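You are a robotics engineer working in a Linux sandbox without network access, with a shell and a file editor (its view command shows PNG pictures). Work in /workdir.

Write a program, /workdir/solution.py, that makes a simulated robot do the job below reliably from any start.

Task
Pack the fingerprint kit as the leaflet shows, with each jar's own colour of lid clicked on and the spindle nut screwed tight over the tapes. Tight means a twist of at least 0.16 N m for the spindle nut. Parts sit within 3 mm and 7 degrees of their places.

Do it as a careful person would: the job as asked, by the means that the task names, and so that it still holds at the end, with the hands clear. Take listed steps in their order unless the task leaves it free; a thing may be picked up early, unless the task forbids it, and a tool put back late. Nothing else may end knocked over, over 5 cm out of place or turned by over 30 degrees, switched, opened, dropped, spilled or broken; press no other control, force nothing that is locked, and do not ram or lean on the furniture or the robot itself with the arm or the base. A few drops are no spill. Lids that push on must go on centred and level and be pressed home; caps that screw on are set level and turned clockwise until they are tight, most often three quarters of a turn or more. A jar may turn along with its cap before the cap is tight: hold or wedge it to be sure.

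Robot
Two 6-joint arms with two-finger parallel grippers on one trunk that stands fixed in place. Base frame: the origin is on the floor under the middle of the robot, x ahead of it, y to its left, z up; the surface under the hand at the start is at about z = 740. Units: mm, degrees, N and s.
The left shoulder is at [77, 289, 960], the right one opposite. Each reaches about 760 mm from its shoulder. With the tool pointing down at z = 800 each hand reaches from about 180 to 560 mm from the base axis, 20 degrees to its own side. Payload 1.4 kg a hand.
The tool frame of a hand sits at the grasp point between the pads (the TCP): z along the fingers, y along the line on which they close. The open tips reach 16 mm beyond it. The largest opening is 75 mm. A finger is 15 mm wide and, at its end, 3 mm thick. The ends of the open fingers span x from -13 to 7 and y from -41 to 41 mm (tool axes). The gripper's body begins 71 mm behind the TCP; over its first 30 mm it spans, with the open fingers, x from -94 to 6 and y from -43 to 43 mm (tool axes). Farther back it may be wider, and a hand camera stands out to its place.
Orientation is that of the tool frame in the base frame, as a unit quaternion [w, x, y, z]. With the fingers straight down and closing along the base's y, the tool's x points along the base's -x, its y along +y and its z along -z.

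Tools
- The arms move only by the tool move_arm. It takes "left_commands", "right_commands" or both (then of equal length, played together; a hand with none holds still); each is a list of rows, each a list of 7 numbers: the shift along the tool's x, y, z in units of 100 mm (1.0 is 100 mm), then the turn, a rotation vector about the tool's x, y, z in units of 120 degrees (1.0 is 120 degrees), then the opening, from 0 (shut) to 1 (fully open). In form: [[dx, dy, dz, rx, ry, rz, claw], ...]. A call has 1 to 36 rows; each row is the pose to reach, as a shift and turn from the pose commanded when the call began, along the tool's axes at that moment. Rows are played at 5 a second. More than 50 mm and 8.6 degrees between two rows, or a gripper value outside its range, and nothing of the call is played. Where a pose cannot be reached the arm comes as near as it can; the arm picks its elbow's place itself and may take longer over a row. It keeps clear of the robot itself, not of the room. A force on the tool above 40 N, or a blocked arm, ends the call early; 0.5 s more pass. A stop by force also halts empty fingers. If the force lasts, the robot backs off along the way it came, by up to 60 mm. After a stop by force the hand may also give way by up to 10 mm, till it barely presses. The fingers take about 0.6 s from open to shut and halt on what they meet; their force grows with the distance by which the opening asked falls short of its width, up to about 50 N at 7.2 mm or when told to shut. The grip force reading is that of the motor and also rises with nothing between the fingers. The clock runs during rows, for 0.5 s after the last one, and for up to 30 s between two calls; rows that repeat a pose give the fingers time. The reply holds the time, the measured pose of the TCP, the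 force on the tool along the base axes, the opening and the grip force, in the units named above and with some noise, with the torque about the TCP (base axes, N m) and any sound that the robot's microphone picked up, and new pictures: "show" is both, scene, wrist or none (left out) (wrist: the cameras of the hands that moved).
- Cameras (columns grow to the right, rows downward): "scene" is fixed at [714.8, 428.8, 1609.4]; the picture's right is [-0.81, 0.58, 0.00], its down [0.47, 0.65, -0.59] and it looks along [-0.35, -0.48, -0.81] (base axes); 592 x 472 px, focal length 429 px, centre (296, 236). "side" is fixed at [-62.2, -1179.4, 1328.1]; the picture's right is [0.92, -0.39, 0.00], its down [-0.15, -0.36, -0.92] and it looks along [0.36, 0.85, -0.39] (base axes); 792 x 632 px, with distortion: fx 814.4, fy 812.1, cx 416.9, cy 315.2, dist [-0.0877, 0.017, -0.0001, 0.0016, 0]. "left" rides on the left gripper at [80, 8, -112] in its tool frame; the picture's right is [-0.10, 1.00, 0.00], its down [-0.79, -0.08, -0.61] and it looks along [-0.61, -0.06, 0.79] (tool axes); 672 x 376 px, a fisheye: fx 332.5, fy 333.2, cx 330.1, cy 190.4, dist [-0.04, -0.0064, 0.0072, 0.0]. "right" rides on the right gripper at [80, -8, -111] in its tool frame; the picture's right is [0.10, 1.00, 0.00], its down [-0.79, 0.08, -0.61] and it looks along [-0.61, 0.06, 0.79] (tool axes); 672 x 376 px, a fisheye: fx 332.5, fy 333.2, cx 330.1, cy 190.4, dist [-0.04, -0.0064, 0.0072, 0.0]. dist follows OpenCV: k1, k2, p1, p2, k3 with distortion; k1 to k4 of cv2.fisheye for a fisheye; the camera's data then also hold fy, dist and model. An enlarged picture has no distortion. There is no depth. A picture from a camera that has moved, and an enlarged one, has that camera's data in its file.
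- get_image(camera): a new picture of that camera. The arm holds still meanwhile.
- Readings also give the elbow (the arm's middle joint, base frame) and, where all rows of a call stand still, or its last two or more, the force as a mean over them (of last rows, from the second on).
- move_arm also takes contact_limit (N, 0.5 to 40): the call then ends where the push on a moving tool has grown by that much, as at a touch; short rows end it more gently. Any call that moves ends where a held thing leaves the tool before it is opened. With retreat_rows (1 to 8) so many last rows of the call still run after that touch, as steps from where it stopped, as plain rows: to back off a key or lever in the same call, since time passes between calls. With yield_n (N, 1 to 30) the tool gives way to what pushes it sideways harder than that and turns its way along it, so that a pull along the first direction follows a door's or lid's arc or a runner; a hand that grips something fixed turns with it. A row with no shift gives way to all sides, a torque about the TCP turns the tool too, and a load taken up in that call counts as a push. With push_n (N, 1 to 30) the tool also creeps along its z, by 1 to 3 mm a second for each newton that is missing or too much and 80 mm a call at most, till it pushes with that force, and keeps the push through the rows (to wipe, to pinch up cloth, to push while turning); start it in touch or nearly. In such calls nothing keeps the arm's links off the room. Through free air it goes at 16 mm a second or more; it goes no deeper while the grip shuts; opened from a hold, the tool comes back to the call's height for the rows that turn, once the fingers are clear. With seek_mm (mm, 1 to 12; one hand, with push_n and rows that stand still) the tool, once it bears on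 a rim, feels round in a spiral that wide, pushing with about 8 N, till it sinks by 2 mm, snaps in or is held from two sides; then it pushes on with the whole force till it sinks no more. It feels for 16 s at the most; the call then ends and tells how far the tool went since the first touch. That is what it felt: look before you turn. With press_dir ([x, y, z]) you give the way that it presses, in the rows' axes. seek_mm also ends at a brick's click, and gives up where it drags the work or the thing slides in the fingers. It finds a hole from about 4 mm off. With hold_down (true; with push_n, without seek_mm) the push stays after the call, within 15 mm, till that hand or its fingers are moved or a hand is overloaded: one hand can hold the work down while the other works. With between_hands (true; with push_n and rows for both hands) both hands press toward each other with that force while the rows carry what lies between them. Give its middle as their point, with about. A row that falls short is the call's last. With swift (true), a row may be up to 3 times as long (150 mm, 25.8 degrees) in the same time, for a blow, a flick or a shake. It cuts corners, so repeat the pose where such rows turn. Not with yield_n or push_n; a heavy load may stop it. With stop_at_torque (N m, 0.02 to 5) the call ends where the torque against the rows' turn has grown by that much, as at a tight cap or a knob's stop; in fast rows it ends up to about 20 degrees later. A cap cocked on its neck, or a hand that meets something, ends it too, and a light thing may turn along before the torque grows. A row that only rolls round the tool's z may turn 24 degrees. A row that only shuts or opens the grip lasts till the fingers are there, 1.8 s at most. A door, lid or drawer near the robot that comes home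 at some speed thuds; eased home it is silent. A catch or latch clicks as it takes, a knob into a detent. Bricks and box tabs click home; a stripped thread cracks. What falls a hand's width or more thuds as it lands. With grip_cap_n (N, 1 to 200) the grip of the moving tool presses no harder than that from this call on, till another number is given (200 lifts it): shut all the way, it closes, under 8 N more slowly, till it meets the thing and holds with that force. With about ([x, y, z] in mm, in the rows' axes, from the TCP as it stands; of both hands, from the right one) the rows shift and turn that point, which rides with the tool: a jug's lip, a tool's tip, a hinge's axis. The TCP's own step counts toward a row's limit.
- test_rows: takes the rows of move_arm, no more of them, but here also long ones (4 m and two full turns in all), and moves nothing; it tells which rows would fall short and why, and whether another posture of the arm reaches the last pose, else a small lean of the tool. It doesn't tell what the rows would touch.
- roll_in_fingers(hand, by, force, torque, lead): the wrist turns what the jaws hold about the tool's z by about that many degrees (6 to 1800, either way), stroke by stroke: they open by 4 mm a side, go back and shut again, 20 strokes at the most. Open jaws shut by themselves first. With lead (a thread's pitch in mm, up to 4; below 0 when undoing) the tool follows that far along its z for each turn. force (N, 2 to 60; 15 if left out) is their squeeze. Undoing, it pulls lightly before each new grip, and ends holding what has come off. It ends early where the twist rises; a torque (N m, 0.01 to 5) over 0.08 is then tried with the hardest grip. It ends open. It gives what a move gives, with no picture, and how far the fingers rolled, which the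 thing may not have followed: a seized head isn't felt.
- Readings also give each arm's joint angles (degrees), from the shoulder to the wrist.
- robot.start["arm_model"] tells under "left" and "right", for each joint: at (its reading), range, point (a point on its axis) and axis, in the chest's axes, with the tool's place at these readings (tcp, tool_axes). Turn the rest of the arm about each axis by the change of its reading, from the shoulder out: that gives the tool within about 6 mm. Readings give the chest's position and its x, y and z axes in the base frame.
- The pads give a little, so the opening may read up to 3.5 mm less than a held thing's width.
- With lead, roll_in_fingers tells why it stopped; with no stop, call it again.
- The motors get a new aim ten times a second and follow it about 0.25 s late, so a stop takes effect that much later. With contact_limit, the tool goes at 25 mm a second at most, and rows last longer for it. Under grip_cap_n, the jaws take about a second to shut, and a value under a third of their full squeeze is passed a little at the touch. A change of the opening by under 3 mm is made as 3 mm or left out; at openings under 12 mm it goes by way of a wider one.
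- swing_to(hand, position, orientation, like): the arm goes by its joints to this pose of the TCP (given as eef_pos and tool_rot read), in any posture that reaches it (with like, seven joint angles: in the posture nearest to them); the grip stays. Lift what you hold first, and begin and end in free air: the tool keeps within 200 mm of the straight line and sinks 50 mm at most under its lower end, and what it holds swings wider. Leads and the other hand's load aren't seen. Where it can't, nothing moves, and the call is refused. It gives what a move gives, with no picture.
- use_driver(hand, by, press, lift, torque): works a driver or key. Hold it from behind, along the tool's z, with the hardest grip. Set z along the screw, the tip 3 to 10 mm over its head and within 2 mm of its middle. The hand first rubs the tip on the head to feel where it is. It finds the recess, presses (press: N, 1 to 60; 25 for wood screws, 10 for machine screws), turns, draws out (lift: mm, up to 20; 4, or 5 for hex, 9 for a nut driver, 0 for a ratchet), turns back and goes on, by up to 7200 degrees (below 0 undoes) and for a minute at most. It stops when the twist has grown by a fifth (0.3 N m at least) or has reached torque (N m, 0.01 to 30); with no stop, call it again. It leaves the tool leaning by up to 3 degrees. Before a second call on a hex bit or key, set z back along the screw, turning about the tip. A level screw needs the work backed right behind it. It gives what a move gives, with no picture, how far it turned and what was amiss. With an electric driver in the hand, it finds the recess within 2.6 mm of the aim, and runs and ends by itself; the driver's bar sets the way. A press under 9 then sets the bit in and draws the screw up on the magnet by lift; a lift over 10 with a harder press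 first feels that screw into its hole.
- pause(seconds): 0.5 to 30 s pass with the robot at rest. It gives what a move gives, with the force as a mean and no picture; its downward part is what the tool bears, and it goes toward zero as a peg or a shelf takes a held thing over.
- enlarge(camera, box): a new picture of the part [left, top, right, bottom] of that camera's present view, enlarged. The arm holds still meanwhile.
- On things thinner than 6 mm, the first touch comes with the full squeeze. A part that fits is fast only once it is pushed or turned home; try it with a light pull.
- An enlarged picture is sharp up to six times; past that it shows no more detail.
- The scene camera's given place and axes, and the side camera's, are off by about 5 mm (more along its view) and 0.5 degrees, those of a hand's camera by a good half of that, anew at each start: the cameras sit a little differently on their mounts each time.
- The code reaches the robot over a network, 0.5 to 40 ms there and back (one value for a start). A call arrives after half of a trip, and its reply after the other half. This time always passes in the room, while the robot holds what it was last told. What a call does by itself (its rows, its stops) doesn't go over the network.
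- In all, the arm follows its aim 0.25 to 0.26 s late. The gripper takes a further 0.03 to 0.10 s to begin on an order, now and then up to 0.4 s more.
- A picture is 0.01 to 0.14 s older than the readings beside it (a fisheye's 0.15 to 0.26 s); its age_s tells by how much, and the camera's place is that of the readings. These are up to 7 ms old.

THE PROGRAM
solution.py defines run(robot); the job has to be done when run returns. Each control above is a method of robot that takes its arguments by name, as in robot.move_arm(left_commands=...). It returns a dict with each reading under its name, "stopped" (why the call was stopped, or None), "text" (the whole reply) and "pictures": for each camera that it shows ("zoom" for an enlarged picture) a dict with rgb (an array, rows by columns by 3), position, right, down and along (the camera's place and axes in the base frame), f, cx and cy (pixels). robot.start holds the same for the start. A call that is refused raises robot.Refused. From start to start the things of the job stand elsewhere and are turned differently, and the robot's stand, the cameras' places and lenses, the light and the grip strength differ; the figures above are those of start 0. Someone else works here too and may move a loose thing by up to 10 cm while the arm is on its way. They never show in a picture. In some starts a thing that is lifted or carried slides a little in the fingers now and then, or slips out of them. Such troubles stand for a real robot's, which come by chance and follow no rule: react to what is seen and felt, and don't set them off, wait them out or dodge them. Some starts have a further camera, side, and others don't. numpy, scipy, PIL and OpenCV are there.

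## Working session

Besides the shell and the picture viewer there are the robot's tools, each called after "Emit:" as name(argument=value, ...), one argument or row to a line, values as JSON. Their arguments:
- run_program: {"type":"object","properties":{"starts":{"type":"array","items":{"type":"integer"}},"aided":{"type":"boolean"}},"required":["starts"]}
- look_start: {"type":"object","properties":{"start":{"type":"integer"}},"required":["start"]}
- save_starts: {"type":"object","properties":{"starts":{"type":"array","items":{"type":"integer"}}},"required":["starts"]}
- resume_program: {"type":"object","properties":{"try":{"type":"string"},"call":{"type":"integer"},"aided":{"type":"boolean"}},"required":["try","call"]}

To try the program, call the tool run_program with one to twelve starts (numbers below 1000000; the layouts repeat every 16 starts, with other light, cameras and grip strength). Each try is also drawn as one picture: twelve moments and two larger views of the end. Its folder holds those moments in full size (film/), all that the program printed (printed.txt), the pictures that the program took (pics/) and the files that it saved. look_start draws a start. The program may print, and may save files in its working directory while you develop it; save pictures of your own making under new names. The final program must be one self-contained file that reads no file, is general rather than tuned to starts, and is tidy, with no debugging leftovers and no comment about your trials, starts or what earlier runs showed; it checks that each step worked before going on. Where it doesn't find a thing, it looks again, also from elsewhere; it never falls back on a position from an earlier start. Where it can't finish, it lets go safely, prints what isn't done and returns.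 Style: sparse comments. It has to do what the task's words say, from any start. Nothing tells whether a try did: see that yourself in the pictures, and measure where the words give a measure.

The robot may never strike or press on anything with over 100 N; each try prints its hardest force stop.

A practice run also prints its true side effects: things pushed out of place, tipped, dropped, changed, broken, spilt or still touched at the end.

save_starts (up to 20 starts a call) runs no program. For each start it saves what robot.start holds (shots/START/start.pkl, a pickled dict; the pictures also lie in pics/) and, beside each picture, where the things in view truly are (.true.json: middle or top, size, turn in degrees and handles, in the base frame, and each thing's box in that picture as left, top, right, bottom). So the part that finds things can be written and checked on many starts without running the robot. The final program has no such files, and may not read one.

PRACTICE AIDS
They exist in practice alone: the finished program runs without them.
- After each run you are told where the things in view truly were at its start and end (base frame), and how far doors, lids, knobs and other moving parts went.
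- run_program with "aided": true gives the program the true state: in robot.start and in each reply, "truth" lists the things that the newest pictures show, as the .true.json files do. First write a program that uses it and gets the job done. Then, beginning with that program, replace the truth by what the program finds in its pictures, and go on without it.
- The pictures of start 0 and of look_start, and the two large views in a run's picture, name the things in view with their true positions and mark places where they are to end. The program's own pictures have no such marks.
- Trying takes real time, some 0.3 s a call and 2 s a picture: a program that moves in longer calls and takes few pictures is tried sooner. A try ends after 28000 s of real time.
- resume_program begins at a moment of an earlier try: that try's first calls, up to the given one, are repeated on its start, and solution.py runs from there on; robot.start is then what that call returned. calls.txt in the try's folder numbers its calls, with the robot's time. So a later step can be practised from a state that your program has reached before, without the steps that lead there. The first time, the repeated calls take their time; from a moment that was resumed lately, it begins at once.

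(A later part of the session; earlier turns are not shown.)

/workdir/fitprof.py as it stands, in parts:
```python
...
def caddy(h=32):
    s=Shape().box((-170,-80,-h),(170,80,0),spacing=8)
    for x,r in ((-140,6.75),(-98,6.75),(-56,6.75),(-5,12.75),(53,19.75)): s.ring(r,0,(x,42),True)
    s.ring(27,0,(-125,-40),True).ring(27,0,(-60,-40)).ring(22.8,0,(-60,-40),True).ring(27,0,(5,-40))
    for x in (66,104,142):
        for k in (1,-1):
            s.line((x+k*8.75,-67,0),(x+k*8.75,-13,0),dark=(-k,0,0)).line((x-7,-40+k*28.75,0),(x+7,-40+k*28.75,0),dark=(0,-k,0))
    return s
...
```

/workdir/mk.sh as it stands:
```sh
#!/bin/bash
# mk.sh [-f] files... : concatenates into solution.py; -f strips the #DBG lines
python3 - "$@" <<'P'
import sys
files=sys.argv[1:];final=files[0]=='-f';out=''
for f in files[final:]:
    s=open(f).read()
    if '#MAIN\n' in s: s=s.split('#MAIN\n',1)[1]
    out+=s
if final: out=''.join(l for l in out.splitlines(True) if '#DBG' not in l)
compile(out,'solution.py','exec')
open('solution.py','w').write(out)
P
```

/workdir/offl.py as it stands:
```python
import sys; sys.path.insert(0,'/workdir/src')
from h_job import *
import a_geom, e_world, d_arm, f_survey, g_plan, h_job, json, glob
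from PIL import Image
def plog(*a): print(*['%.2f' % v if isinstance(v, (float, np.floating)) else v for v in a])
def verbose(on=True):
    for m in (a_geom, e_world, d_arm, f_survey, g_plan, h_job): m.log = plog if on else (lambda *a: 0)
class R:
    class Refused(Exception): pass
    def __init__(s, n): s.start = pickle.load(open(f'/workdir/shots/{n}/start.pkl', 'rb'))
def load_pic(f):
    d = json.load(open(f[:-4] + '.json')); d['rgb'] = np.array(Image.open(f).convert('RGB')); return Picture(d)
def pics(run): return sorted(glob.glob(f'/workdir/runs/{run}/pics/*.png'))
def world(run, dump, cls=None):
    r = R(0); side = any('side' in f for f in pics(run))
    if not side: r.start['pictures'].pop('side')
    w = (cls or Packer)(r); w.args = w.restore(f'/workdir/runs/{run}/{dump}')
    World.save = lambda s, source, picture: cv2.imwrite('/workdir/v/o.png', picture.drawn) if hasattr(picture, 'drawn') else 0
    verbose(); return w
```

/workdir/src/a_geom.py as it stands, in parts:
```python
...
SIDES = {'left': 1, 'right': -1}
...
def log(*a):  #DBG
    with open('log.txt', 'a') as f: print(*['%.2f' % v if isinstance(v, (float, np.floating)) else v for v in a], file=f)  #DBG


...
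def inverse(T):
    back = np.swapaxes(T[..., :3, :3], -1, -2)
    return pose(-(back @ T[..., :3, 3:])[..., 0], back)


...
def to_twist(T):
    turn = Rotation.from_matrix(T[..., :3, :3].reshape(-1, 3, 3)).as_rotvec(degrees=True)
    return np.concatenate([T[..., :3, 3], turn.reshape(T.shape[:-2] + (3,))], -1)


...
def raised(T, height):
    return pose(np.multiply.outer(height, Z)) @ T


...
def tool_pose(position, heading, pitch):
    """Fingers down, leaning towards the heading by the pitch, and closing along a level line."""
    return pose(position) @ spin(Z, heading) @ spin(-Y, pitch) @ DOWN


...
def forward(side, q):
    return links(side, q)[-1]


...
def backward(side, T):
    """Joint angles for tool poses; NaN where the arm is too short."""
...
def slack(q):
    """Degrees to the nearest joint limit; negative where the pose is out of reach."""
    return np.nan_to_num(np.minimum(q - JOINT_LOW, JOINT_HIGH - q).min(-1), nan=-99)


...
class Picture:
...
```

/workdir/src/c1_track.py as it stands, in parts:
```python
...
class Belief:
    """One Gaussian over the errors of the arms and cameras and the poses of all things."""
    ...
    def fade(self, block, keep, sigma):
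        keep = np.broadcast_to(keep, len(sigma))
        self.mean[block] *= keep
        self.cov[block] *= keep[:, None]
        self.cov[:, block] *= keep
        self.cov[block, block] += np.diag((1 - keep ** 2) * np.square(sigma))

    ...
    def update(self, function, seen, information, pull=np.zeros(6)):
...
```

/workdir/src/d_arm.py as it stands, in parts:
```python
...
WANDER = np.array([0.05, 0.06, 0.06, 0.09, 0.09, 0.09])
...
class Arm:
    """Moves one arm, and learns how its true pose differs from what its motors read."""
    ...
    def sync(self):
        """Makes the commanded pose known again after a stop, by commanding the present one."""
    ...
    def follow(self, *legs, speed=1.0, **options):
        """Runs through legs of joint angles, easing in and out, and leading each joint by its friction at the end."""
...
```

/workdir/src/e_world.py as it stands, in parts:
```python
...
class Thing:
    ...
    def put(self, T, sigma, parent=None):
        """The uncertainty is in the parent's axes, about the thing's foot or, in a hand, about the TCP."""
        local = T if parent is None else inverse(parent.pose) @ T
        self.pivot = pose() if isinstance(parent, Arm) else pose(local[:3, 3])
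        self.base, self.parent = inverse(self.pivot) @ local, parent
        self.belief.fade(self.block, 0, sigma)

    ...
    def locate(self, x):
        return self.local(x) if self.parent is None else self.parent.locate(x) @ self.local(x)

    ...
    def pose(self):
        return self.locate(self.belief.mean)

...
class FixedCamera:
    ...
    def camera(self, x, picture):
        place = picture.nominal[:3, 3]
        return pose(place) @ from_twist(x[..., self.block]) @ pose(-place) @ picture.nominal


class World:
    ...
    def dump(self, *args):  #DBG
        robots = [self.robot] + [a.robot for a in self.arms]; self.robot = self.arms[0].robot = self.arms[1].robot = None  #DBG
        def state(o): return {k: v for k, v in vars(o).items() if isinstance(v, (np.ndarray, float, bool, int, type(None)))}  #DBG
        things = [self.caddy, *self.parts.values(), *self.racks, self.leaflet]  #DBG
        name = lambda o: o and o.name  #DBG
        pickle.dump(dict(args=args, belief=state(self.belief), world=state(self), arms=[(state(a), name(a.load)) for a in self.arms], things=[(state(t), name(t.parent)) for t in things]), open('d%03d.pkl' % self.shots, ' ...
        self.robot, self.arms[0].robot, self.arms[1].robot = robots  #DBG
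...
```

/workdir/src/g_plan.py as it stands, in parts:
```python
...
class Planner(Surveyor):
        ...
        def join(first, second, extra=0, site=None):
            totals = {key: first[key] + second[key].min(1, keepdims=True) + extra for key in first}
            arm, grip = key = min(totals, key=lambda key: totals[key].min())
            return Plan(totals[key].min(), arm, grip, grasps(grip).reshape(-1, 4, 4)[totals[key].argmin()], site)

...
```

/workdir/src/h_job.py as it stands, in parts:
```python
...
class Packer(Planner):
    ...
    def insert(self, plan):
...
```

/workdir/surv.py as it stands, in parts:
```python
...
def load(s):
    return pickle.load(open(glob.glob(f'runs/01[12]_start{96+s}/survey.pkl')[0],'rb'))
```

View /workdir/v/m.png

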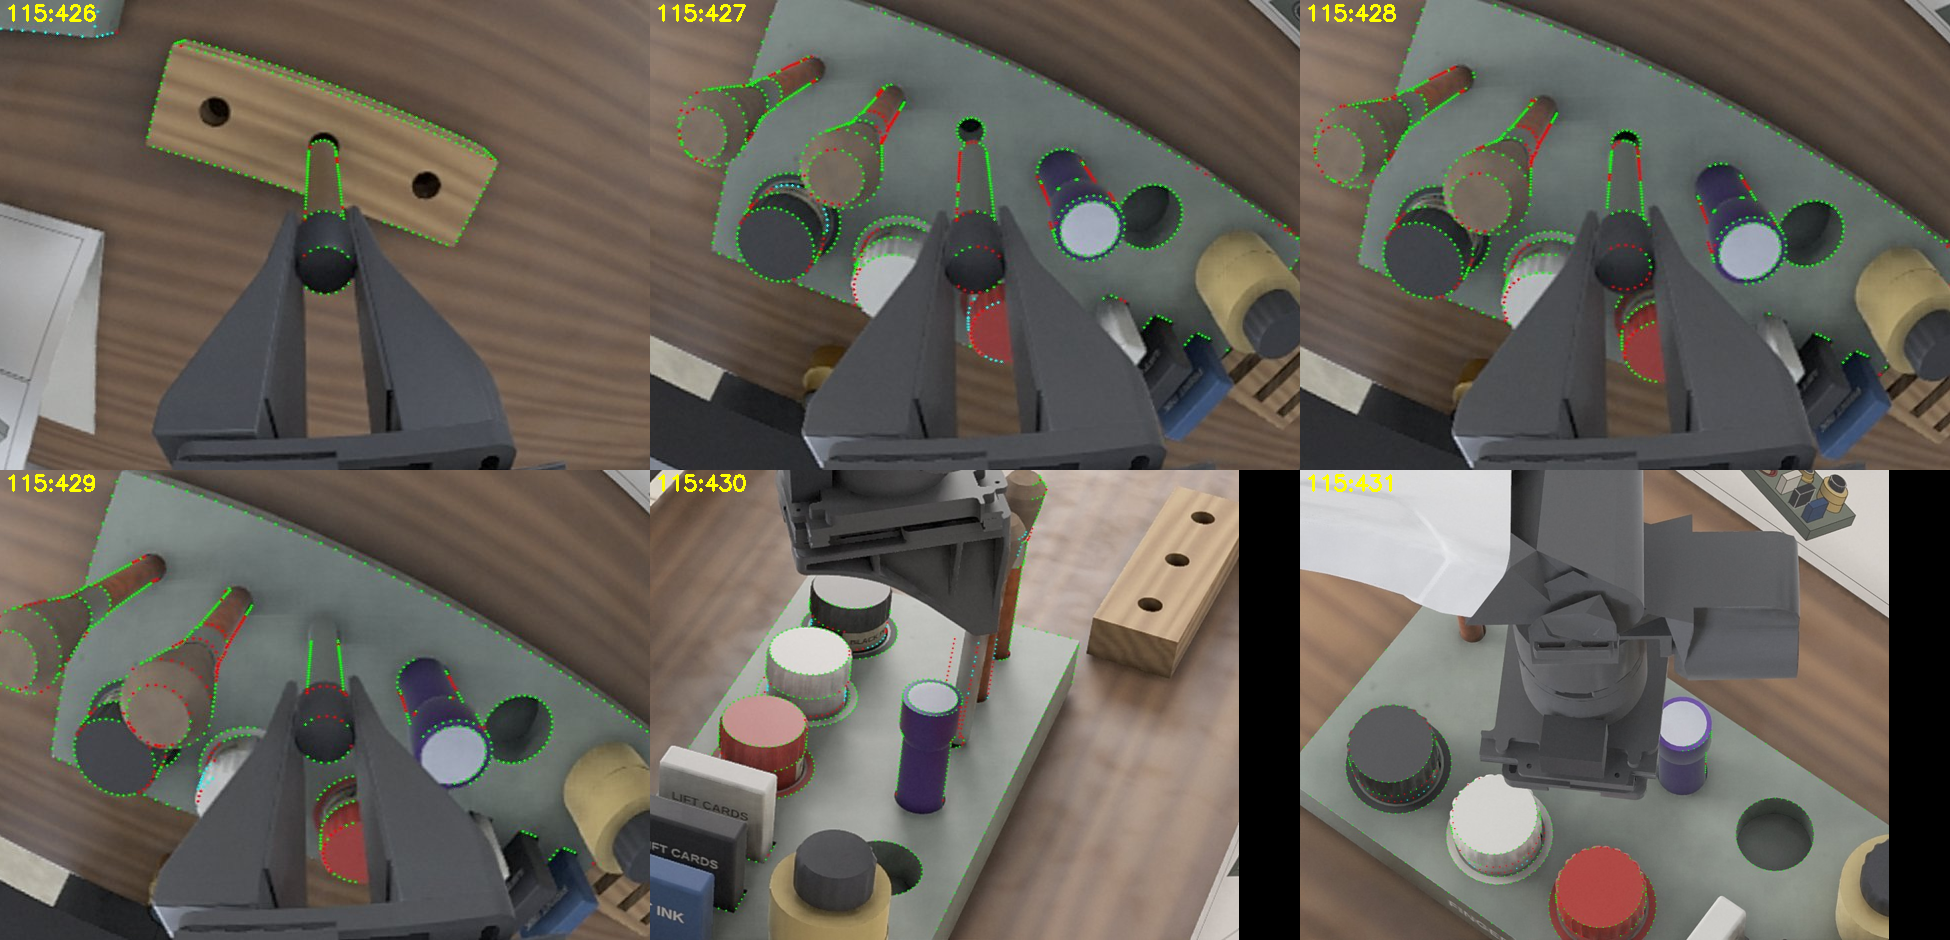

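```bash
cd /workdir; cat > slips.py <<'E'
import sys,re,glob,numpy as np
# in-hand fits before any contact that moved much
num=lambda s:[float(x) for x in re.findall(r'-?\d+\.?\d*',s)]
for d in sorted(glob.glob('runs/%s_start*'%sys.argv[1])):
    held=False;fits=[]
    for l in open(d+'/log.txt'):
        if l.startswith('====='): part=' '.join(l.split()[1:-1]);held=False
        if l.startswith('  gripped'): held=True;k=0
        if l.startswith(('  entered','  stroke','strokes','FAILURE')): held=False
        if held and l.startswith('      ') and part in l and l.split()[0] in('left','right'): fits.append(l)
        if l.startswith('   shot') and fits:
            k+=1;v=[num(f.split('share')[1]) for f in fits]
            if (v[0][3]>4 or v[0][0]<0.6) : print(d[-3:],'%-12s'%part,k,l.split()[1],' | '.join('%.2f s%.1f %s'%(x[0],x[3],np.round(x[4:],0).astype(int)) for x in v))
            fits=[]
E
python3 slips.py 032
```

```text
112 black jar    1 38 0.57 s1.5 [ 1  0 -1  0  0  0] | 0.55 s0.9 [ 1  0 -1  0  0  0] | 0.57 s0.3 [ 1  0 -1  0  0  0]
112 black jar    2 39 0.46 s4.6 [0 1 0 0 0 0] | 0.54 s1.4 [0 1 0 0 0 0] | 0.54 s0.5 [0 1 0 0 0 0]
112 black jar    3 40 0.55 s1.6 [0 0 0 0 0 0] | 0.55 s0.6 [0 0 0 0 0 0] | 0.56 s0.2 [0 0 0 0 0 0]
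112 white jar    2 46 0.44 s5.0 [ 0  0 -1  0  0  0] | 0.75 s1.8 [-1  1  0  0  0  0] | 0.74 s0.6 [-1  1  0  0  0  0]
112 black lid    2 90 0.45 s2.4 [0 0 0 0 0 0] | 0.78 s2.0 [ 0  1 -1  0 -1  0] | 0.78 s0.8 [ 0  1 -1  0 -1  0]
112 white cards  2 111 0.82 s5.8 [0 1 0 1 0 0] | 0.99 s1.6 [ 0  1  0 -1  0  0]
112 black cards  2 118 0.47 s6.0 [1 0 0 0 0 0] | 0.75 s2.1 [ 1 -1 -1  0  0  0] | 0.71 s1.8 [ 2  8  3 11 -1 -1]
112 ink box      2 125 0.92 s8.2 [1 0 0 0 0 0] | 1.00 s1.5 [1 0 0 0 0 0]
112 upper tape   1 142 0.78 s4.0 [ 1 -1  1  0  0  0] | 0.79 s2.3 [ 1 -1  1  0  0  0] | 0.77 s0.9 [ 2 -1  1  0  0  0]
112 upper tape   2 143 0.30 s2.3 [0 0 0 0 0 0] | 0.82 s2.6 [-1  2  0  0  0  0]
112 torch        2 186 0.16 s2.8 [0 0 0 0 0 0] | 0.90 s2.4 [-1  1  0  0  0  0]
112 outer brush  2 206 0.76 s4.3 [0 0 0 0 0 0] | 0.80 s0.9 [0 1 0 0 0 0] | 0.81 s0.3 [0 1 0 0 0 0]
112 wand         3 238 0.50 s1.5 [0 0 0 0 0 0] | 0.55 s1.8 [-7  2  0  1  4  0] | 0.51 s0.6 [-7  2  0  1  4  0]
113 black jar    2 39 0.56 s3.5 [0 0 0 0 0 0] | 0.70 s1.3 [1 0 0 0 0 0] | 0.69 s0.4 [1 0 0 0 0 0]
113 white jar    2 46 0.31 s4.3 [1 0 0 0 0 0] | 0.75 s1.9 [1 1 0 0 0 0] | 0.75 s0.6 [1 1 0 0 0 0]
113 red jar      2 53 0.54 s5.4 [1 0 0 0 0 0] | 0.68 s1.3 [1 0 0 0 0 0] | 0.68 s0.4 [1 0 0 0 0 0]
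113 ink box      2 117 0.87 s4.6 [ 0 -1  0 -1  0  0] | 0.94 s1.5 [ 0 -3  0 -2  0  0]
113 lower tape   2 178 0.87 s5.0 [0 0 0 0 0 0] | 0.90 s1.1 [ 0 -1  0  0  0  0]
113 torch        2 242 0.48 s8.4 [2 1 0 0 0 0] | 0.90 s1.8 [2 0 0 0 0 0]
114 black jar    1 38 0.52 s2.0 [ 0 -1  0  0  0  0] | 0.58 s1.4 [ 0 -1  0  0 -1  0] | 0.57 s0.7 [ 0 -1  0  0 -1  0]
114 black jar    2 39 0.30 s1.7 [0 0 0 0 0 0] | 0.62 s1.7 [0 1 0 0 0 0] | 0.59 s0.6 [0 1 0 0 1 0]
114 black jar    3 40 0.54 s0.9 [0 0 0 0 0 0] | 0.56 s0.2 [0 0 0 0 0 0] | 0.56 s0.1 [0 0 0 0 0 0]
114 white jar    2 46 0.45 s2.4 [0 0 0 0 0 0] | 0.58 s1.3 [0 1 0 0 0 0] | 0.59 s0.4 [0 1 0 0 0 0]
114 red jar      2 53 0.58 s1.6 [0 0 0 0 0 0] | 0.66 s1.3 [ 0  0  1  1 -1  0] | 0.63 s0.5 [ 0  0  1  1 -1  0]
114 black cards  2 124 0.59 s6.1 [1 0 0 0 0 0] | 0.70 s4.6 [-1 11  2  7  1  0] | 0.74 s2.5 [-1 16 -4 16  2  0]
114 black cards  3 125 0.39 s2.2 [0 0 0 0 0 0] | 0.70 s3.8 [ 1 -6  2 -5 -1  1] | 0.74 s2.4 [ 1 -6 10 -6 -1  1]
114 black cards  2 178 0.36 s2.1 [0 0 0 0 0 0] | 0.72 s3.0 [-2 -1  1 -3  0  0] | 0.64 s2.2 [-2 12  6 11  0 -1]
114 black cards  3 179 0.42 s5.4 [ 0  0  0 -1  0  0] | 0.70 s3.4 [-1  7  4  4  0  0] | 0.71 s1.1 [-1  7  4  4  0  0]
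114 black cards  1 218 0.66 s4.4 [-1  5 -1  1  0 -1] | 0.64 s2.3 [-1  5 -2  3  1 -1] | 0.83 s4.0 [ -1  -3   8 -18   1  -1]
114 black cards  2 228 0.65 s4.5 [ 0  1 -1  1  0  0] | 0.73 s2.4 [ 0  2  1 -2  0  0] | 0.75 s0.9 [ 0  2  1 -2  0  0]
114 ink box      1 305 0.59 s1.8 [ 0  1 -1  0  1 -1] | 0.70 s2.4 [-1  6 -1  4  1  0] | 0.80 s2.8 [ -1   1 -11  -5   1   0]
114 ink box      2 306 0.56 s3.0 [ 0 -1  0 -1  0  0] | 0.62 s2.1 [ 1 -2 -2 -1 -1  0] | 0.76 s3.3 [-4  8 10 -1  1 -1]
114 ink box      3 307 0.33 s2.7 [0 1 0 0 0 0] | 0.68 s5.4 [-2  9  5  5  1  0] | 0.63 s1.9 [-2  8 -1  6  2  0]
114 ink box      2 345 0.57 s2.9 [0 1 0 1 0 0] | 0.63 s1.9 [0 2 1 2 1 0] | 0.76 s6.8 [ 0  7 27 19  0  0]
114 ink box      3 348 0.40 s1.2 [0 0 0 1 0 0] | 0.61 s3.4 [-1  8  2  5  0  0] | 0.88 s5.1 [ 1 -1 21  8 -2  0]
114 torch        2 397 0.81 s5.6 [ 1 -1 -1 -1 -1  0] | 0.90 s1.4 [ 2 -1 -1 -1 -1  0]
114 loupe        2 404 0.92 s4.6 [1 0 0 0 0 0] | 0.93 s0.9 [1 0 0 0 0 0]
115 black lid    2 60 0.62 s5.4 [ 0 -1  0  0  0  0] | 0.85 s1.6 [-1 -1  1  0  0  0]
115 white lid    2 67 0.86 s4.0 [0 0 0 0 0 0] | 0.89 s0.9 [ 0 -1  0  0  0  0]
115 black cards  2 88 0.65 s4.3 [0 0 0 0 0 0] | 0.89 s2.1 [-1  1  1 -1  0  0]
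115 lower tape   2 109 0.92 s5.6 [ 0 -1  0  0  0  0] | 0.94 s1.1 [ 0 -1  0  0  0  0]
115 upper tape   2 116 0.22 s2.0 [0 0 0 0 0 0] | 0.98 s2.2 [-1 -1  0  0  0  0]
115 upper tape   3 117 0.86 s4.5 [0 0 0 0 0 0] | 0.88 s1.0 [1 0 0 0 0 0]
115 spindle nut  1 122 0.89 s4.9 [3 0 4 0 0 0] | 0.89 s2.7 [3 0 4 0 0 0]
115 torch        1 142 0.37 s2.4 [1 1 1 1 0 0] | 0.43 s3.6 [ 2  1 -5  0 -4  0] | 0.53 s4.7 [ 39  -5 -14  -4 -23   0]
115 outer brush  2 406 0.71 s4.5 [-2  0 -1  0  1  0] | 0.76 s0.8 [-2  1 -1  0  0  0] | 0.76 s0.3 [-2  1 -1  0  0  0]
115 wand         2 427 0.30 s4.8 [ 0 -1  0  0  0  0] | 0.60 s3.2 [ 2 -1 -3  0  0  0] | 0.61 s2.9 [ -7  -6 -10  -4   8   0]
115 wand         3 428 0.52 s1.9 [-1  0  0  0  0  0] | 0.60 s2.8 [ 0  1 -4  0  1  0] | 0.58 s1.0 [-6  0  0  0  4  0]
116 black jar    1 68 0.56 s2.8 [1 2 1 1 0 0] | 0.53 s1.4 [ 1  2  2  1 -1  0] | 0.45 s2.0 [  8   9   0   9 -10   0]
116 black jar    2 69 0.56 s1.6 [0 0 0 0 0 0] | 0.56 s1.0 [ 0  0  1  0 -1  0] | 0.41 s1.7 [ 4  5  5  7 -6  0]
116 black jar    3 70 0.54 s1.0 [0 0 0 0 0 0] | 0.57 s0.6 [0 0 1 0 0 0] | 0.58 s0.6 [ 0  0  1  0 -1  0]
116 white jar    2 76 0.59 s0.9 [0 0 0 0 0 0] | 0.64 s1.8 [ 0  0  0  1 -1  0] | 0.65 s0.8 [ 0  0  0  1 -1  0]
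116 red jar      2 83 0.78 s6.4 [-1 -1  0  0  0  0] | 0.82 s1.8 [-1 -1  0 -1  0  0]
116 lower tape   2 148 0.79 s4.9 [0 0 0 0 0 0] | 0.80 s1.0 [-1  1  0  0  0  0] | 0.80 s0.3 [-1  1  0  0  0  0]
116 spindle nut  2 162 0.89 s4.1 [-1  0  0  0  0  0] | 0.85 s0.8 [-1  1  0  0  0  0]
116 spindle nut  3 163 0.80 s4.7 [1 0 1 0 0 0] | 0.82 s0.7 [1 0 1 0 0 0]
116 torch        2 182 0.90 s4.8 [-1  0  0  0  0  0] | 0.93 s0.7 [-1  0  0  0  0  0]
116 torch        3 183 0.88 s5.7 [0 1 0 0 0 0] | 0.93 s1.1 [0 1 0 0 0 0]
116 loupe        1 235 0.27 s5.2 [ 1 -4  1  1  0 -1] | 0.83 s4.0 [ 1 -2  7 -1  0  0]
116 loupe        2 244 0.86 s6.3 [0 1 0 0 0 0] | 0.88 s1.3 [0 2 0 0 0 0]
117 black jar    1 38 0.57 s1.9 [0 1 0 1 0 0] | 0.54 s0.9 [ 0  2  0  1 -1  0] | 0.53 s0.3 [ 0  2  0  1 -1  0]
117 black jar    2 39 0.54 s0.8 [0 0 0 0 0 0] | 0.53 s0.8 [-1 -1  0  0  0  0] | 0.54 s0.4 [-1 -1  0  0  1  0]
117 black jar    3 40 0.47 s2.3 [0 0 0 0 0 0] | 0.56 s1.1 [1 0 0 0 0 0] | 0.56 s0.3 [1 0 0 0 0 0]
117 black cards  2 394 0.91 s5.1 [ 0 -1  0  0  0  0] | 0.93 s0.8 [ 0 -1  0  0  0  0]
117 ink box      2 405 1.00 s4.5 [1 0 0 0 0 0] | 1.00 s0.8 [1 0 0 0 0 0]
117 ink box      6 409 0.92 s4.6 [ 2  1 -1  0  0  0] | 0.94 s1.6 [ 2  1 -1  0  0  0]
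117 loupe        2 470 0.86 s5.7 [-1  1  0  0  0  0] | 0.94 s1.3 [-1  1  0  0  0  0]
119 black cards  2 91 0.58 s3.2 [0 0 0 0 0 0] | 0.95 s3.9 [ 1 -2 -3 -3 -1  1]
119 ink box      3 99 0.51 s2.9 [0 1 0 0 0 0] | 0.82 s2.4 [-1  2  1  0  1  0]
119 lower tape   2 107 0.30 s0.3 [0 0 0 0 0 0] | 0.96 s2.9 [0 2 1 0 0 0]
119 upper tape   2 120 0.28 s1.0 [0 0 0 0 0 0] | 0.94 s2.7 [0 2 0 0 0 0]
119 spindle nut  2 131 0.16 s0.7 [0 0 0 0 0 0] | 0.79 s2.9 [ 1  2  1  0 -1  0] | 0.79 s0.9 [ 1  2  1 -1 -1  0]
119 torch        2 157 0.49 s3.7 [0 0 0 0 0 0] | 0.73 s1.4 [1 1 0 0 0 0] | 0.68 s0.5 [1 1 0 0 0 0]
119 loupe        2 170 0.22 s1.6 [0 0 0 0 0 0] | 0.92 s2.6 [0 2 0 0 0 0]
119 wand         2 245 0.82 s5.1 [1 0 0 0 0 0] | 0.80 s0.9 [1 1 0 0 0 0]
```

```bash
cd /workdir; cat > t18.py <<'E'
import sys; sys.path.insert(0,'src')
from h_job import *
for s in (112,119):
    f=open(f'runs/032_start{s}/fits.pkl','rb');R=[]
    try:
        while 1:R.append(pickle.load(f))
    except EOFError: pass
    for a in SIDES:
        S={r['shot']:r for r in R if r['arm']==a and 'shot' in r}
        M=np.array([inverse(forward(SIDES[a],r['q']))@r['nominal'] for r in S.values()])
        D=to_twist(M@inverse(M[len(M)//2]));D-=np.median(D,0)
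        print(s,a,D.std(0));print([(k,d.round(1).tolist()) for k,d in zip(S,D) if norm(d[:3])>0.6][:14])
E
python3 t18.py
```

```text
112 left [0.29 0.4  0.17 0.05 0.04 0.03]
[(8, [-0.3, -0.6, 0.1, 0.1, 0.0, 0.0]), (12, [0.4, -1.2, -0.1, 0.1, 0.2, -0.1]), (13, [-0.1, -0.8, 0.2, 0.1, 0.0, -0.0]), (15, [-0.2, -0.6, 0.1, 0.1, 0.1, -0.0]), (40, [0.6, 0.4, -0.1, -0.1, 0.0, -0.1]), (41, [0.5, 0.3, -0.3, -0.1, 0.0, 0.0]), (42, [0.6, 0.2, 0.1, -0.1, 0.0, 0.0]), (43, [-0.4, -0.7, -0.0, 0.1, 0.0, -0.0]), (44, [-0.3, -0.7, -0.3, 0.1, 0.1, 0.0]), (45, [-0.3, -0.7, -0.2, 0.1, 0.0, -0.0]), (46, [0.8, 0.3, 0.1, -0.1, 0.1, -0.1]), (47, [0.9, 0.2, 0.3, -0.1, 0.0, 0.0]), (48, [0.7, -0.1, -0.0, -0.1, -0.0, -0.0]), (49, [0.7, 0.1, -0.0, -0.1, 0.1, -0.0])]
112 right [0.62 0.51 0.25 0.06 0.07 0.03]
[(16, [-0.2, -0.7, -0.0, 0.1, -0.1, 0.0]), (19, [1.2, 0.5, 0.5, -0.0, 0.1, -0.0]), (20, [-1.0, 0.6, 0.0, -0.1, -0.1, 0.0]), (21, [-0.5, -0.6, 0.0, 0.0, -0.0, -0.0]), (22, [0.8, 0.0, 0.3, 0.0, 0.0, -0.0]), (23, [-0.4, -0.5, 0.3, 0.1, -0.0, -0.0]), (66, [0.4, -0.5, 0.2, 0.1, 0.0, 0.0]), (69, [0.8, 0.8, 0.5, -0.0, 0.1, -0.1]), (70, [-1.0, -0.2, -0.1, -0.0, -0.1, 0.0]), (72, [1.0, 0.1, 0.4, 0.0, 0.1, -0.0]), (108, [-1.0, -0.1, -0.2, -0.0, -0.1, 0.0]), (109, [-0.6, -0.2, -0.0, 0.0, -0.1, 0.0]), (111, [1.0, 0.2, 0.0, 0.0, 0.1, 0.0]), (112, [1.1, 0.5, 0.2, 0.1, 0.1, -0.0])]
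119 left [0.27 0.32 0.21 0.04 0.05 0.05]
[(11, [-0.6, 0.3, -0.5, 0.1, -0.1, 0.1]), (50, [-0.9, -0.0, -0.5, -0.0, -0.0, 0.1]), (51, [-0.6, -0.2, -0.5, 0.1, -0.0, 0.1]), (52, [-0.7, -0.1, -0.7, -0.0, 0.0, 0.1]), (54, [-0.3, 0.5, -0.3, 0.0, -0.2, 0.1]), (55, [0.1, 0.8, -0.7, -0.0, -0.2, 0.1]), (56, [-0.2, 0.8, -0.3, -0.0, -0.1, 0.1]), (69, [0.4, -0.5, -0.2, -0.1, 0.0, 0.0]), (180, [0.0, -0.7, -0.1, 0.0, 0.0, 0.0]), (182, [0.4, -0.6, -0.0, -0.0, 0.0, 0.1]), (219, [0.4, 0.5, -0.1, -0.0, 0.0, -0.1]), (228, [0.4, 0.4, -0.2, -0.0, -0.0, -0.1]), (245, [-0.5, 0.6, 0.0, 0.1, -0.1, -0.0])]
119 right [0.41 0.72 0.23 0.06 0.08 0.04]
[(17, [0.6, 0.1, 0.2, -0.0, 0.0, 0.0]), (19, [-0.1, 1.2, 0.1, -0.1, -0.1, 0.0]), (20, [-0.8, -0.6, -0.1, 0.1, 0.0, 0.0]), (22, [0.4, 1.2, -0.2, -0.1, -0.0, -0.0]), (62, [0.2, -0.5, 0.4, 0.0, 0.0, 0.0]), (66, [0.4, -0.5, 0.2, -0.0, 0.0, 0.0]), (88, [-0.3, -0.6, -0.1, 0.0, -0.0, 0.0]), (95, [-0.2, -0.6, -0.3, 0.1, 0.0, 0.0]), (104, [0.1, -0.6, -0.3, 0.1, -0.0, -0.0]), (106, [0.3, -0.4, 0.4, 0.0, 0.1, 0.0]), (107, [0.2, 1.3, -0.3, -0.1, -0.1, 0.0]), (110, [0.0, 1.2, 0.1, -0.1, -0.1, 0.0]), (113, [0.0, 1.1, 0.0, -0.1, -0.1, 0.0]), (116, [0.4, 1.3, -0.1, -0.2, -0.1, -0.0])]
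```

```bash
cd /workdir; cat > exp_a.py <<'E'
#MAIN


def run(robot):
    belief = Belief(); arm = Arm(robot, belief, 'right'); arm.sync()
    rng = np.random.default_rng(1); out = []
    while len(out) < 24:
        T = tool_pose([rng.uniform(280, 470), -rng.uniform(100, 400), rng.uniform(915, 925)], rng.uniform(-40, 70), rng.uniform(0, 35))
        if slack(backward(-1, raised(T, 5))) < 3: continue
        r = arm.follow([backward(-1, T)], hold=2)
        g = robot.get_image(camera='right'); p = robot.pause(seconds=1); h = robot.get_image(camera='right')
        for d in (g, h): d['pictures']['right'].pop('rgb')
        out.append((r, g, p, h, arm.q))
    pickle.dump(out, open('probe.pkl', 'wb'))
E
./mk.sh src/[a-h]*.py exp_a.py
```

```text
(no output)
```

Emit:
resume_program(
  try="032_start119",
  call=4,
)

```text
start 119: the program ran to its end; ended at 110 s after 97 calls; force stops 0; side effects: none; picture: runs/036_start119/film.png
truly, at the start (base frame, mm): kit caddy middle [375.0, -84.0, 788.0], turned 97.0 degrees; powder jar middle [631.0, 214.0, 763.0], turned 151.0 degrees; powder jar middle [571.0, 30.0, 763.0], turned 86.0 degrees; powder jar middle [357.0, 137.0, 763.0], turned 109.0 degrees; powder brush middle [446.0, 255.0, 813.0], turned -87.0 degrees; powder brush middle [452.0, 151.0, 813.0], turned -87.0 degrees; magnetic wand middle [449.0, 203.0, 797.0], turned -87.0 degrees; card pack middle [487.0, -380.0, 781.0], turned -110.0 degrees; card pack middle [471.0, -425.0, 781.0], turned -110.0 degrees; ink box middle [503.0, -334.0, 781.0], turned -110.0 degrees; ultraviolet torch middle [608.0, -523.0, 783.0], turned 38.0 degrees; brass loupe middle [430.0, -515.0, 762.0], turned 173.0 degrees; lifting tape roll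 middle [353.0, -359.0, 752.0], turned -94.0 degrees; lifting tape roll middle [255.0, -321.0, 752.0], turned 133.0 degrees; jar lid middle [252.0, 152.0, 747.0], turned -136.0 degrees; jar lid middle [312.0, 370.0, 747.0], turned 52.0 degrees
truly, at the end (base frame, mm): kit caddy middle [375.0, -84.0, 788.0], turned 97.0 degrees; powder jar middle [631.0, 214.0, 763.0], turned 151.0 degrees; powder jar middle [571.0, 30.0, 763.0], turned 86.0 degrees; powder jar middle [357.0, 137.0, 763.0], turned 109.0 degrees; powder brush middle [446.0, 255.0, 813.0], turned -87.0 degrees; powder brush middle [452.0, 151.0, 813.0], turned -87.0 degrees; magnetic wand middle [449.0, 203.0, 797.0], turned -87.0 degrees; card pack middle [487.0, -380.0, 781.0], turned -110.0 degrees; card pack middle [471.0, -425.0, 781.0], turned -110.0 degrees; ink box middle [503.0, -334.0, 781.0], turned -110.0 degrees; ultraviolet torch middle [608.0, -523.0, 783.0], turned 38.0 degrees; brass loupe middle [430.0, -515.0, 762.0], turned 173.0 degrees; lifting tape roll middle [353.0, -359.0, 752.0], turned -94.0 degrees; lifting tape roll middle [255.0, -321.0, 752.0], turned 133.0 degrees; jar lid middle [252.0, 152.0, 747.0], turned -136.0 degrees; jar lid middle [312.0, 370.0, 747.0], turned 52.0 degrees
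```

```bash
cd /workdir; cat > t18.py <<'E'
import sys; sys.path.insert(0,'src')
from h_job import *
out=pickle.load(open('runs/036_start119/probe.pkl','rb'))
print(out[0][1].keys())
def Tof(r): return pose(r['right_eef_pos'],Rotation.from_quat(np.roll(r['right_tool_rot'],-1)).as_matrix())
def N(g):
    d=dict(g['pictures']['right'],rgb=np.zeros((4,4,3),np.uint8));return Picture(d).nominal
M0=inverse(Tof(out[0][2]))@N(out[0][3])
for r,g,p,h,q in out[:16]:
    a=np.array(r['right_joint angles'])[[0,1,3,4,5,6]];b=np.array(p['right_joint angles'])[[0,1,3,4,5,6]]
    print('cam-eef',to_twist(inverse(Tof(r))@N(g)@inverse(M0)).round(1),to_twist(inverse(Tof(p))@N(h)@inverse(M0)).round(1),'settle',to_twist(inverse(Tof(r))@Tof(p)).round(1),'cam-fk',to_twist(inverse(forward(-1,b))@N(h)@inverse(M0)).round(1),'dq',(b-a).round(1))
E
python3 t18.py
```

```text
dict_keys(['stopped', 'text', 'taken', 'pictures'])
cam-eef [-0.1  0.  -0.1 -0.   0.   0. ] [ 0.  0. -0.  0.  0.  0.] settle [-0.2 -0.  -0.2  0.   0.   0. ] cam-fk [ 0.1 -0.1 -0.  -0.1 -0.   0. ] dq [0. 0. 0. 0. 0. 0.]
cam-eef [ 0.5 -0.3 -0.1  0.1  0.1 -0. ] [ 0.5 -0.4  0.  -0.   0.1 -0. ] settle [-0.1  0.1 -0.1  0.1  0.  -0. ] cam-fk [ 0.5 -0.6  0.1  0.   0.1 -0. ] dq [0. 0. 0. 0. 0. 0.]
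cam-eef [ 0.2 -0.2 -0.2 -0.   0.  -0. ] [ 0.1 -0.1 -0.3  0.   0.   0. ] settle [-0.1 -0.1  0.  -0.   0.  -0.1] cam-fk [ 0.5 -0.  -0.1 -0.1  0.1  0. ] dq [0. 0. 0. 0. 0. 0.]
cam-eef [-0.2 -1.1  0.   0.1  0.2 -0. ] [-0.2 -1.   0.1  0.   0.1 -0.1] settle [ 0.3 -0.3 -0.1  0.1  0.1  0.1] cam-fk [-0.  -1.2  0.3  0.1  0.1 -0.1] dq [0.  0.  0.  0.1 0.  0.1]
cam-eef [-0.1  0.1 -0.3 -0.  -0.  -0. ] [-0.1  0.1 -0.3  0.  -0.   0.1] settle [ 0.1  0.1 -0.1 -0.  -0.  -0.2] cam-fk [-0.2 -0.1 -0.3  0.   0.   0. ] dq [ 0.   0.   0.   0.   0.  -0.1]
cam-eef [-0.6 -1.3  0.1  0.1 -0.  -0. ] [-0.7 -1.4  0.1  0.2 -0.  -0. ] settle [ 0.1 -0.  -0.1  0.   0.   0. ] cam-fk [-0.8 -1.6  0.2  0.1  0.  -0. ] dq [0.1 0.  0.  0.  0.1 0. ]
cam-eef [ 0.2 -0.3 -0.4 -0.   0.   0.1] [ 0.2 -0.4 -0.4 -0.   0.   0. ] settle [0. 0. 0. 0. 0. 0.] cam-fk [-0.2 -0.6 -0.4  0.  -0.   0.1] dq [ 0.   0.   0.   0.  -0.1 -0.1]
cam-eef [ 0.2 -0.7  0.3  0.1  0.  -0.1] [ 0.3 -0.8  0.3  0.1  0.  -0. ] settle [-0.1 -0.   0.   0.   0.   0. ] cam-fk [ 0.5 -0.9  0.6  0.   0.1 -0. ] dq [ 0.   0.  -0.1  0.   0.   0. ]
cam-eef [-0.3 -1.2 -0.1  0.   0.2 -0. ] [-0.2 -1.  -0.1  0.1  0.1 -0. ] settle [ 0.1  0.3  0.2 -0.1  0.  -0.1] cam-fk [ 0.2 -1.4 -0.1  0.1  0.1  0. ] dq [ 0.1  0.   0.  -0.1  0.   0. ]
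cam-eef [-0.5 -1.4  0.1  0.1  0.1 -0.1] [-0.5 -1.3  0.1  0.1  0.  -0.1] settle [ 0.  -0.1 -0.   0.   0.   0.1] cam-fk [-0.5 -1.5 -0.   0.1  0.1  0. ] dq [0.  0.  0.  0.  0.  0.1]
cam-eef [ 0.7 -0.4  0.4 -0.1  0.1  0. ] [ 0.7 -0.3  0.4 -0.1  0.  -0. ] settle [-0.1 -0.1  0.   0.   0.   0. ] cam-fk [ 0.3 -0.7 -0.1  0.  -0.  -0. ] dq [0. 0. 0. 0. 0. 0.]
cam-eef [-0.   0.  -0.1  0.  -0.   0. ] [-0.   0.1 -0.  -0.1 -0.   0.1] settle [ 0.1 -0.4  0.1  0.1 -0.  -0.1] cam-fk [-0.1  0.1  0.  -0.1  0.  -0. ] dq [-0.1  0.   0.1 -0.1  0.  -0.1]
cam-eef [ 0.2 -0.3 -0.2  0.   0.1 -0. ] [ 0.  -0.5 -0.1 -0.   0.  -0. ] settle [-0.2  0.  -0.   0.4  0.   0.2] cam-fk [ 0.  -0.4 -0.2 -0.  -0.  -0. ] dq [ 0.2  0.  -0.1  0.   0.5  0.3]
cam-eef [-0.4 -0.3 -0.3 -0.1  0.1  0. ] [-0.1 -0.1 -0.3 -0.   0.1  0.1] settle [ 0.3  0.6  0.3 -0.3 -0.2 -0.3] cam-fk [ 0.5  0.2 -0.1 -0.1  0.1  0. ] dq [-0.1 -0.2  0.2 -0.2 -0.3 -0.2]
cam-eef [-0.1 -1.   0.2  0.1  0.1  0. ] [-0.1 -1.1  0.1  0.1  0.1  0. ] settle [-0.1 -0.  -0.1  0.   0.   0. ] cam-fk [-0.6 -0.9 -0.3  0.  -0.  -0. ] dq [0.  0.  0.  0.1 0.  0. ]
cam-eef [ 0.  -0.3  0.  -0.1  0.  -0. ] [-0.1 -0.1 -0.1  0.   0.   0. ] settle [ 0.   0.4 -0.  -0.3 -0.1 -0.2] cam-fk [-0.1 -0.1 -0.2 -0.   0.  -0. ] dq [-0.1  0.   0.   0.1 -0.2 -0.3]
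```

```bash
cd /workdir; cat > t19.py <<'E'
import sys; sys.path.insert(0,'src')
from h_job import *
import offl
class P: pass
for s in (112,113,116,119):
    f=open(f'runs/032_start{s}/fits.pkl','rb');R=[]
    try:
        while 1:R.append(pickle.load(f))
    except EOFError: pass
    R=[r for r in R if r['thing'] in('caddy','fingers')]
    for var in 'AB':
        w=Packer(offl.R(0));w0=offl.world(f'032_start{s}',sorted(x for x in os.listdir(f'runs/032_start{s}') if x[0]=='d')[0])
        w.caddy.put(w0.caddy.pose,[3,3,.2,.01,.01,.5]);arms={a.name:a for a in w.arms};E=[]
        M={a:np.median([inverse(forward(SIDES[a],r['q']))@r['nominal'] for r in R if r['arm']==a],0) for a in SIDES}
        for r in R:
            a=arms[r['arm']];steps=abs(r['q']-a.q);a.q,a.play=r['q'],r['play'];w.belief.fade(a.wander,np.exp(-steps/10-steps.sum()/100),WANDER)
            p=P();p.nominal=r['nominal'] if var=='A' else forward(a.side,a.q)@M[a.name]
            if r['thing']=='fingers':
                rel=lambda x:inverse(a.camera(x,p))@a.locate(x);w.belief.update(rel,r['pose'],.3*r['info'],.3*r['pull']);continue
            rel=lambda x:inverse(a.camera(x,p))@w.caddy.locate(x)
            before=inverse(w.caddy.pose)@a.pose
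            w.belief.update(rel,r['pose'],r['info'],r['pull'])
            if r['t']>120: E.append((r['shot'],norm((inverse(w.caddy.pose)@a.pose-before)[:3,3]),steps.sum()))
        E=np.array(E);print(s,var,'big moves rms %.2f'%np.sqrt((E[E[:,2]>25,1]**2).mean()),'small %.2f'%np.sqrt((E[E[:,2]<25,1]**2).mean()),'median %.2f %.2f'%(np.median(E[E[:,2]>25,1]),np.median(E[E[:,2]<25,1])))
E
python3 t19.py
```

```text
112 A big moves rms 1.24 small 0.86 median 0.93 0.63
112 B big moves rms 1.03 small 0.86 median 0.71 0.64
113 A big moves rms 1.14 small 0.92 median 0.92 0.50
113 B big moves rms 1.07 small 0.88 median 0.82 0.56
116 A big moves rms 1.23 small 1.29 median 1.03 0.84
116 B big moves rms 1.14 small 1.22 median 0.95 0.78
119 A big moves rms 1.26 small 0.88 median 1.02 0.59
119 B big moves rms 1.16 small 0.88 median 0.90 0.57
```

```bash
cd /workdir; sed -i "s/for s in (112,113,116,119)/for s in (113,119)/; s/for var in 'AB'/for var in 'B'/" t19.py; cat >> t19.py <<'E'
        shots={}
        for l in open(f'runs/032_start{s}/log.txt'):
            if l.startswith('   shot'): n=int(l.split()[1]);shots[n]=last
            elif not l.startswith('      '): last=l.split()[0]
        import collections;G=collections.defaultdict(list)
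        for n,e,st in E: G[shots[int(n)]].append(e)
        for k,v in G.items(): print('  ',k,len(v),np.percentile(v,[25,50,75,90]))
E
python3 t19.py
```

```text
113 B big moves rms 1.07 small 0.88 median 0.82 0.56
   travel 57 [0.56 0.79 1.06 1.44]
   lower 34 [0.32 0.47 0.81 0.97]
   entered 20 [0.45 0.61 1.64 2.56]
   down 10 [0.25 0.4  0.55 1.39]
   gripped 12 [0.4  0.54 0.67 0.76]
   press 3 [0.49 0.87 0.94 0.99]
   RIM 6 [0.7  1.11 1.87 2.02]
   first 1 [0.13 0.13 0.13 0.13]
   stroke 11 [0.25 0.31 0.34 0.42]
119 B big moves rms 1.16 small 0.88 median 0.90 0.57
   travel 20 [0.59 0.93 1.12 1.62]
   lower 22 [0.3  0.54 0.77 1.25]
   entered 14 [0.32 0.56 0.72 1.39]
   down 10 [0.61 0.89 1.24 1.55]
   gripped 7 [0.3  0.55 0.96 1.29]
   RIM 3 [0.57 0.85 1.29 1.56]
   press 3 [0.5  0.59 0.64 0.67]
   first 1 [0.37 0.37 0.37 0.37]
   stroke 11 [0.22 0.31 0.48 0.6 ]
```

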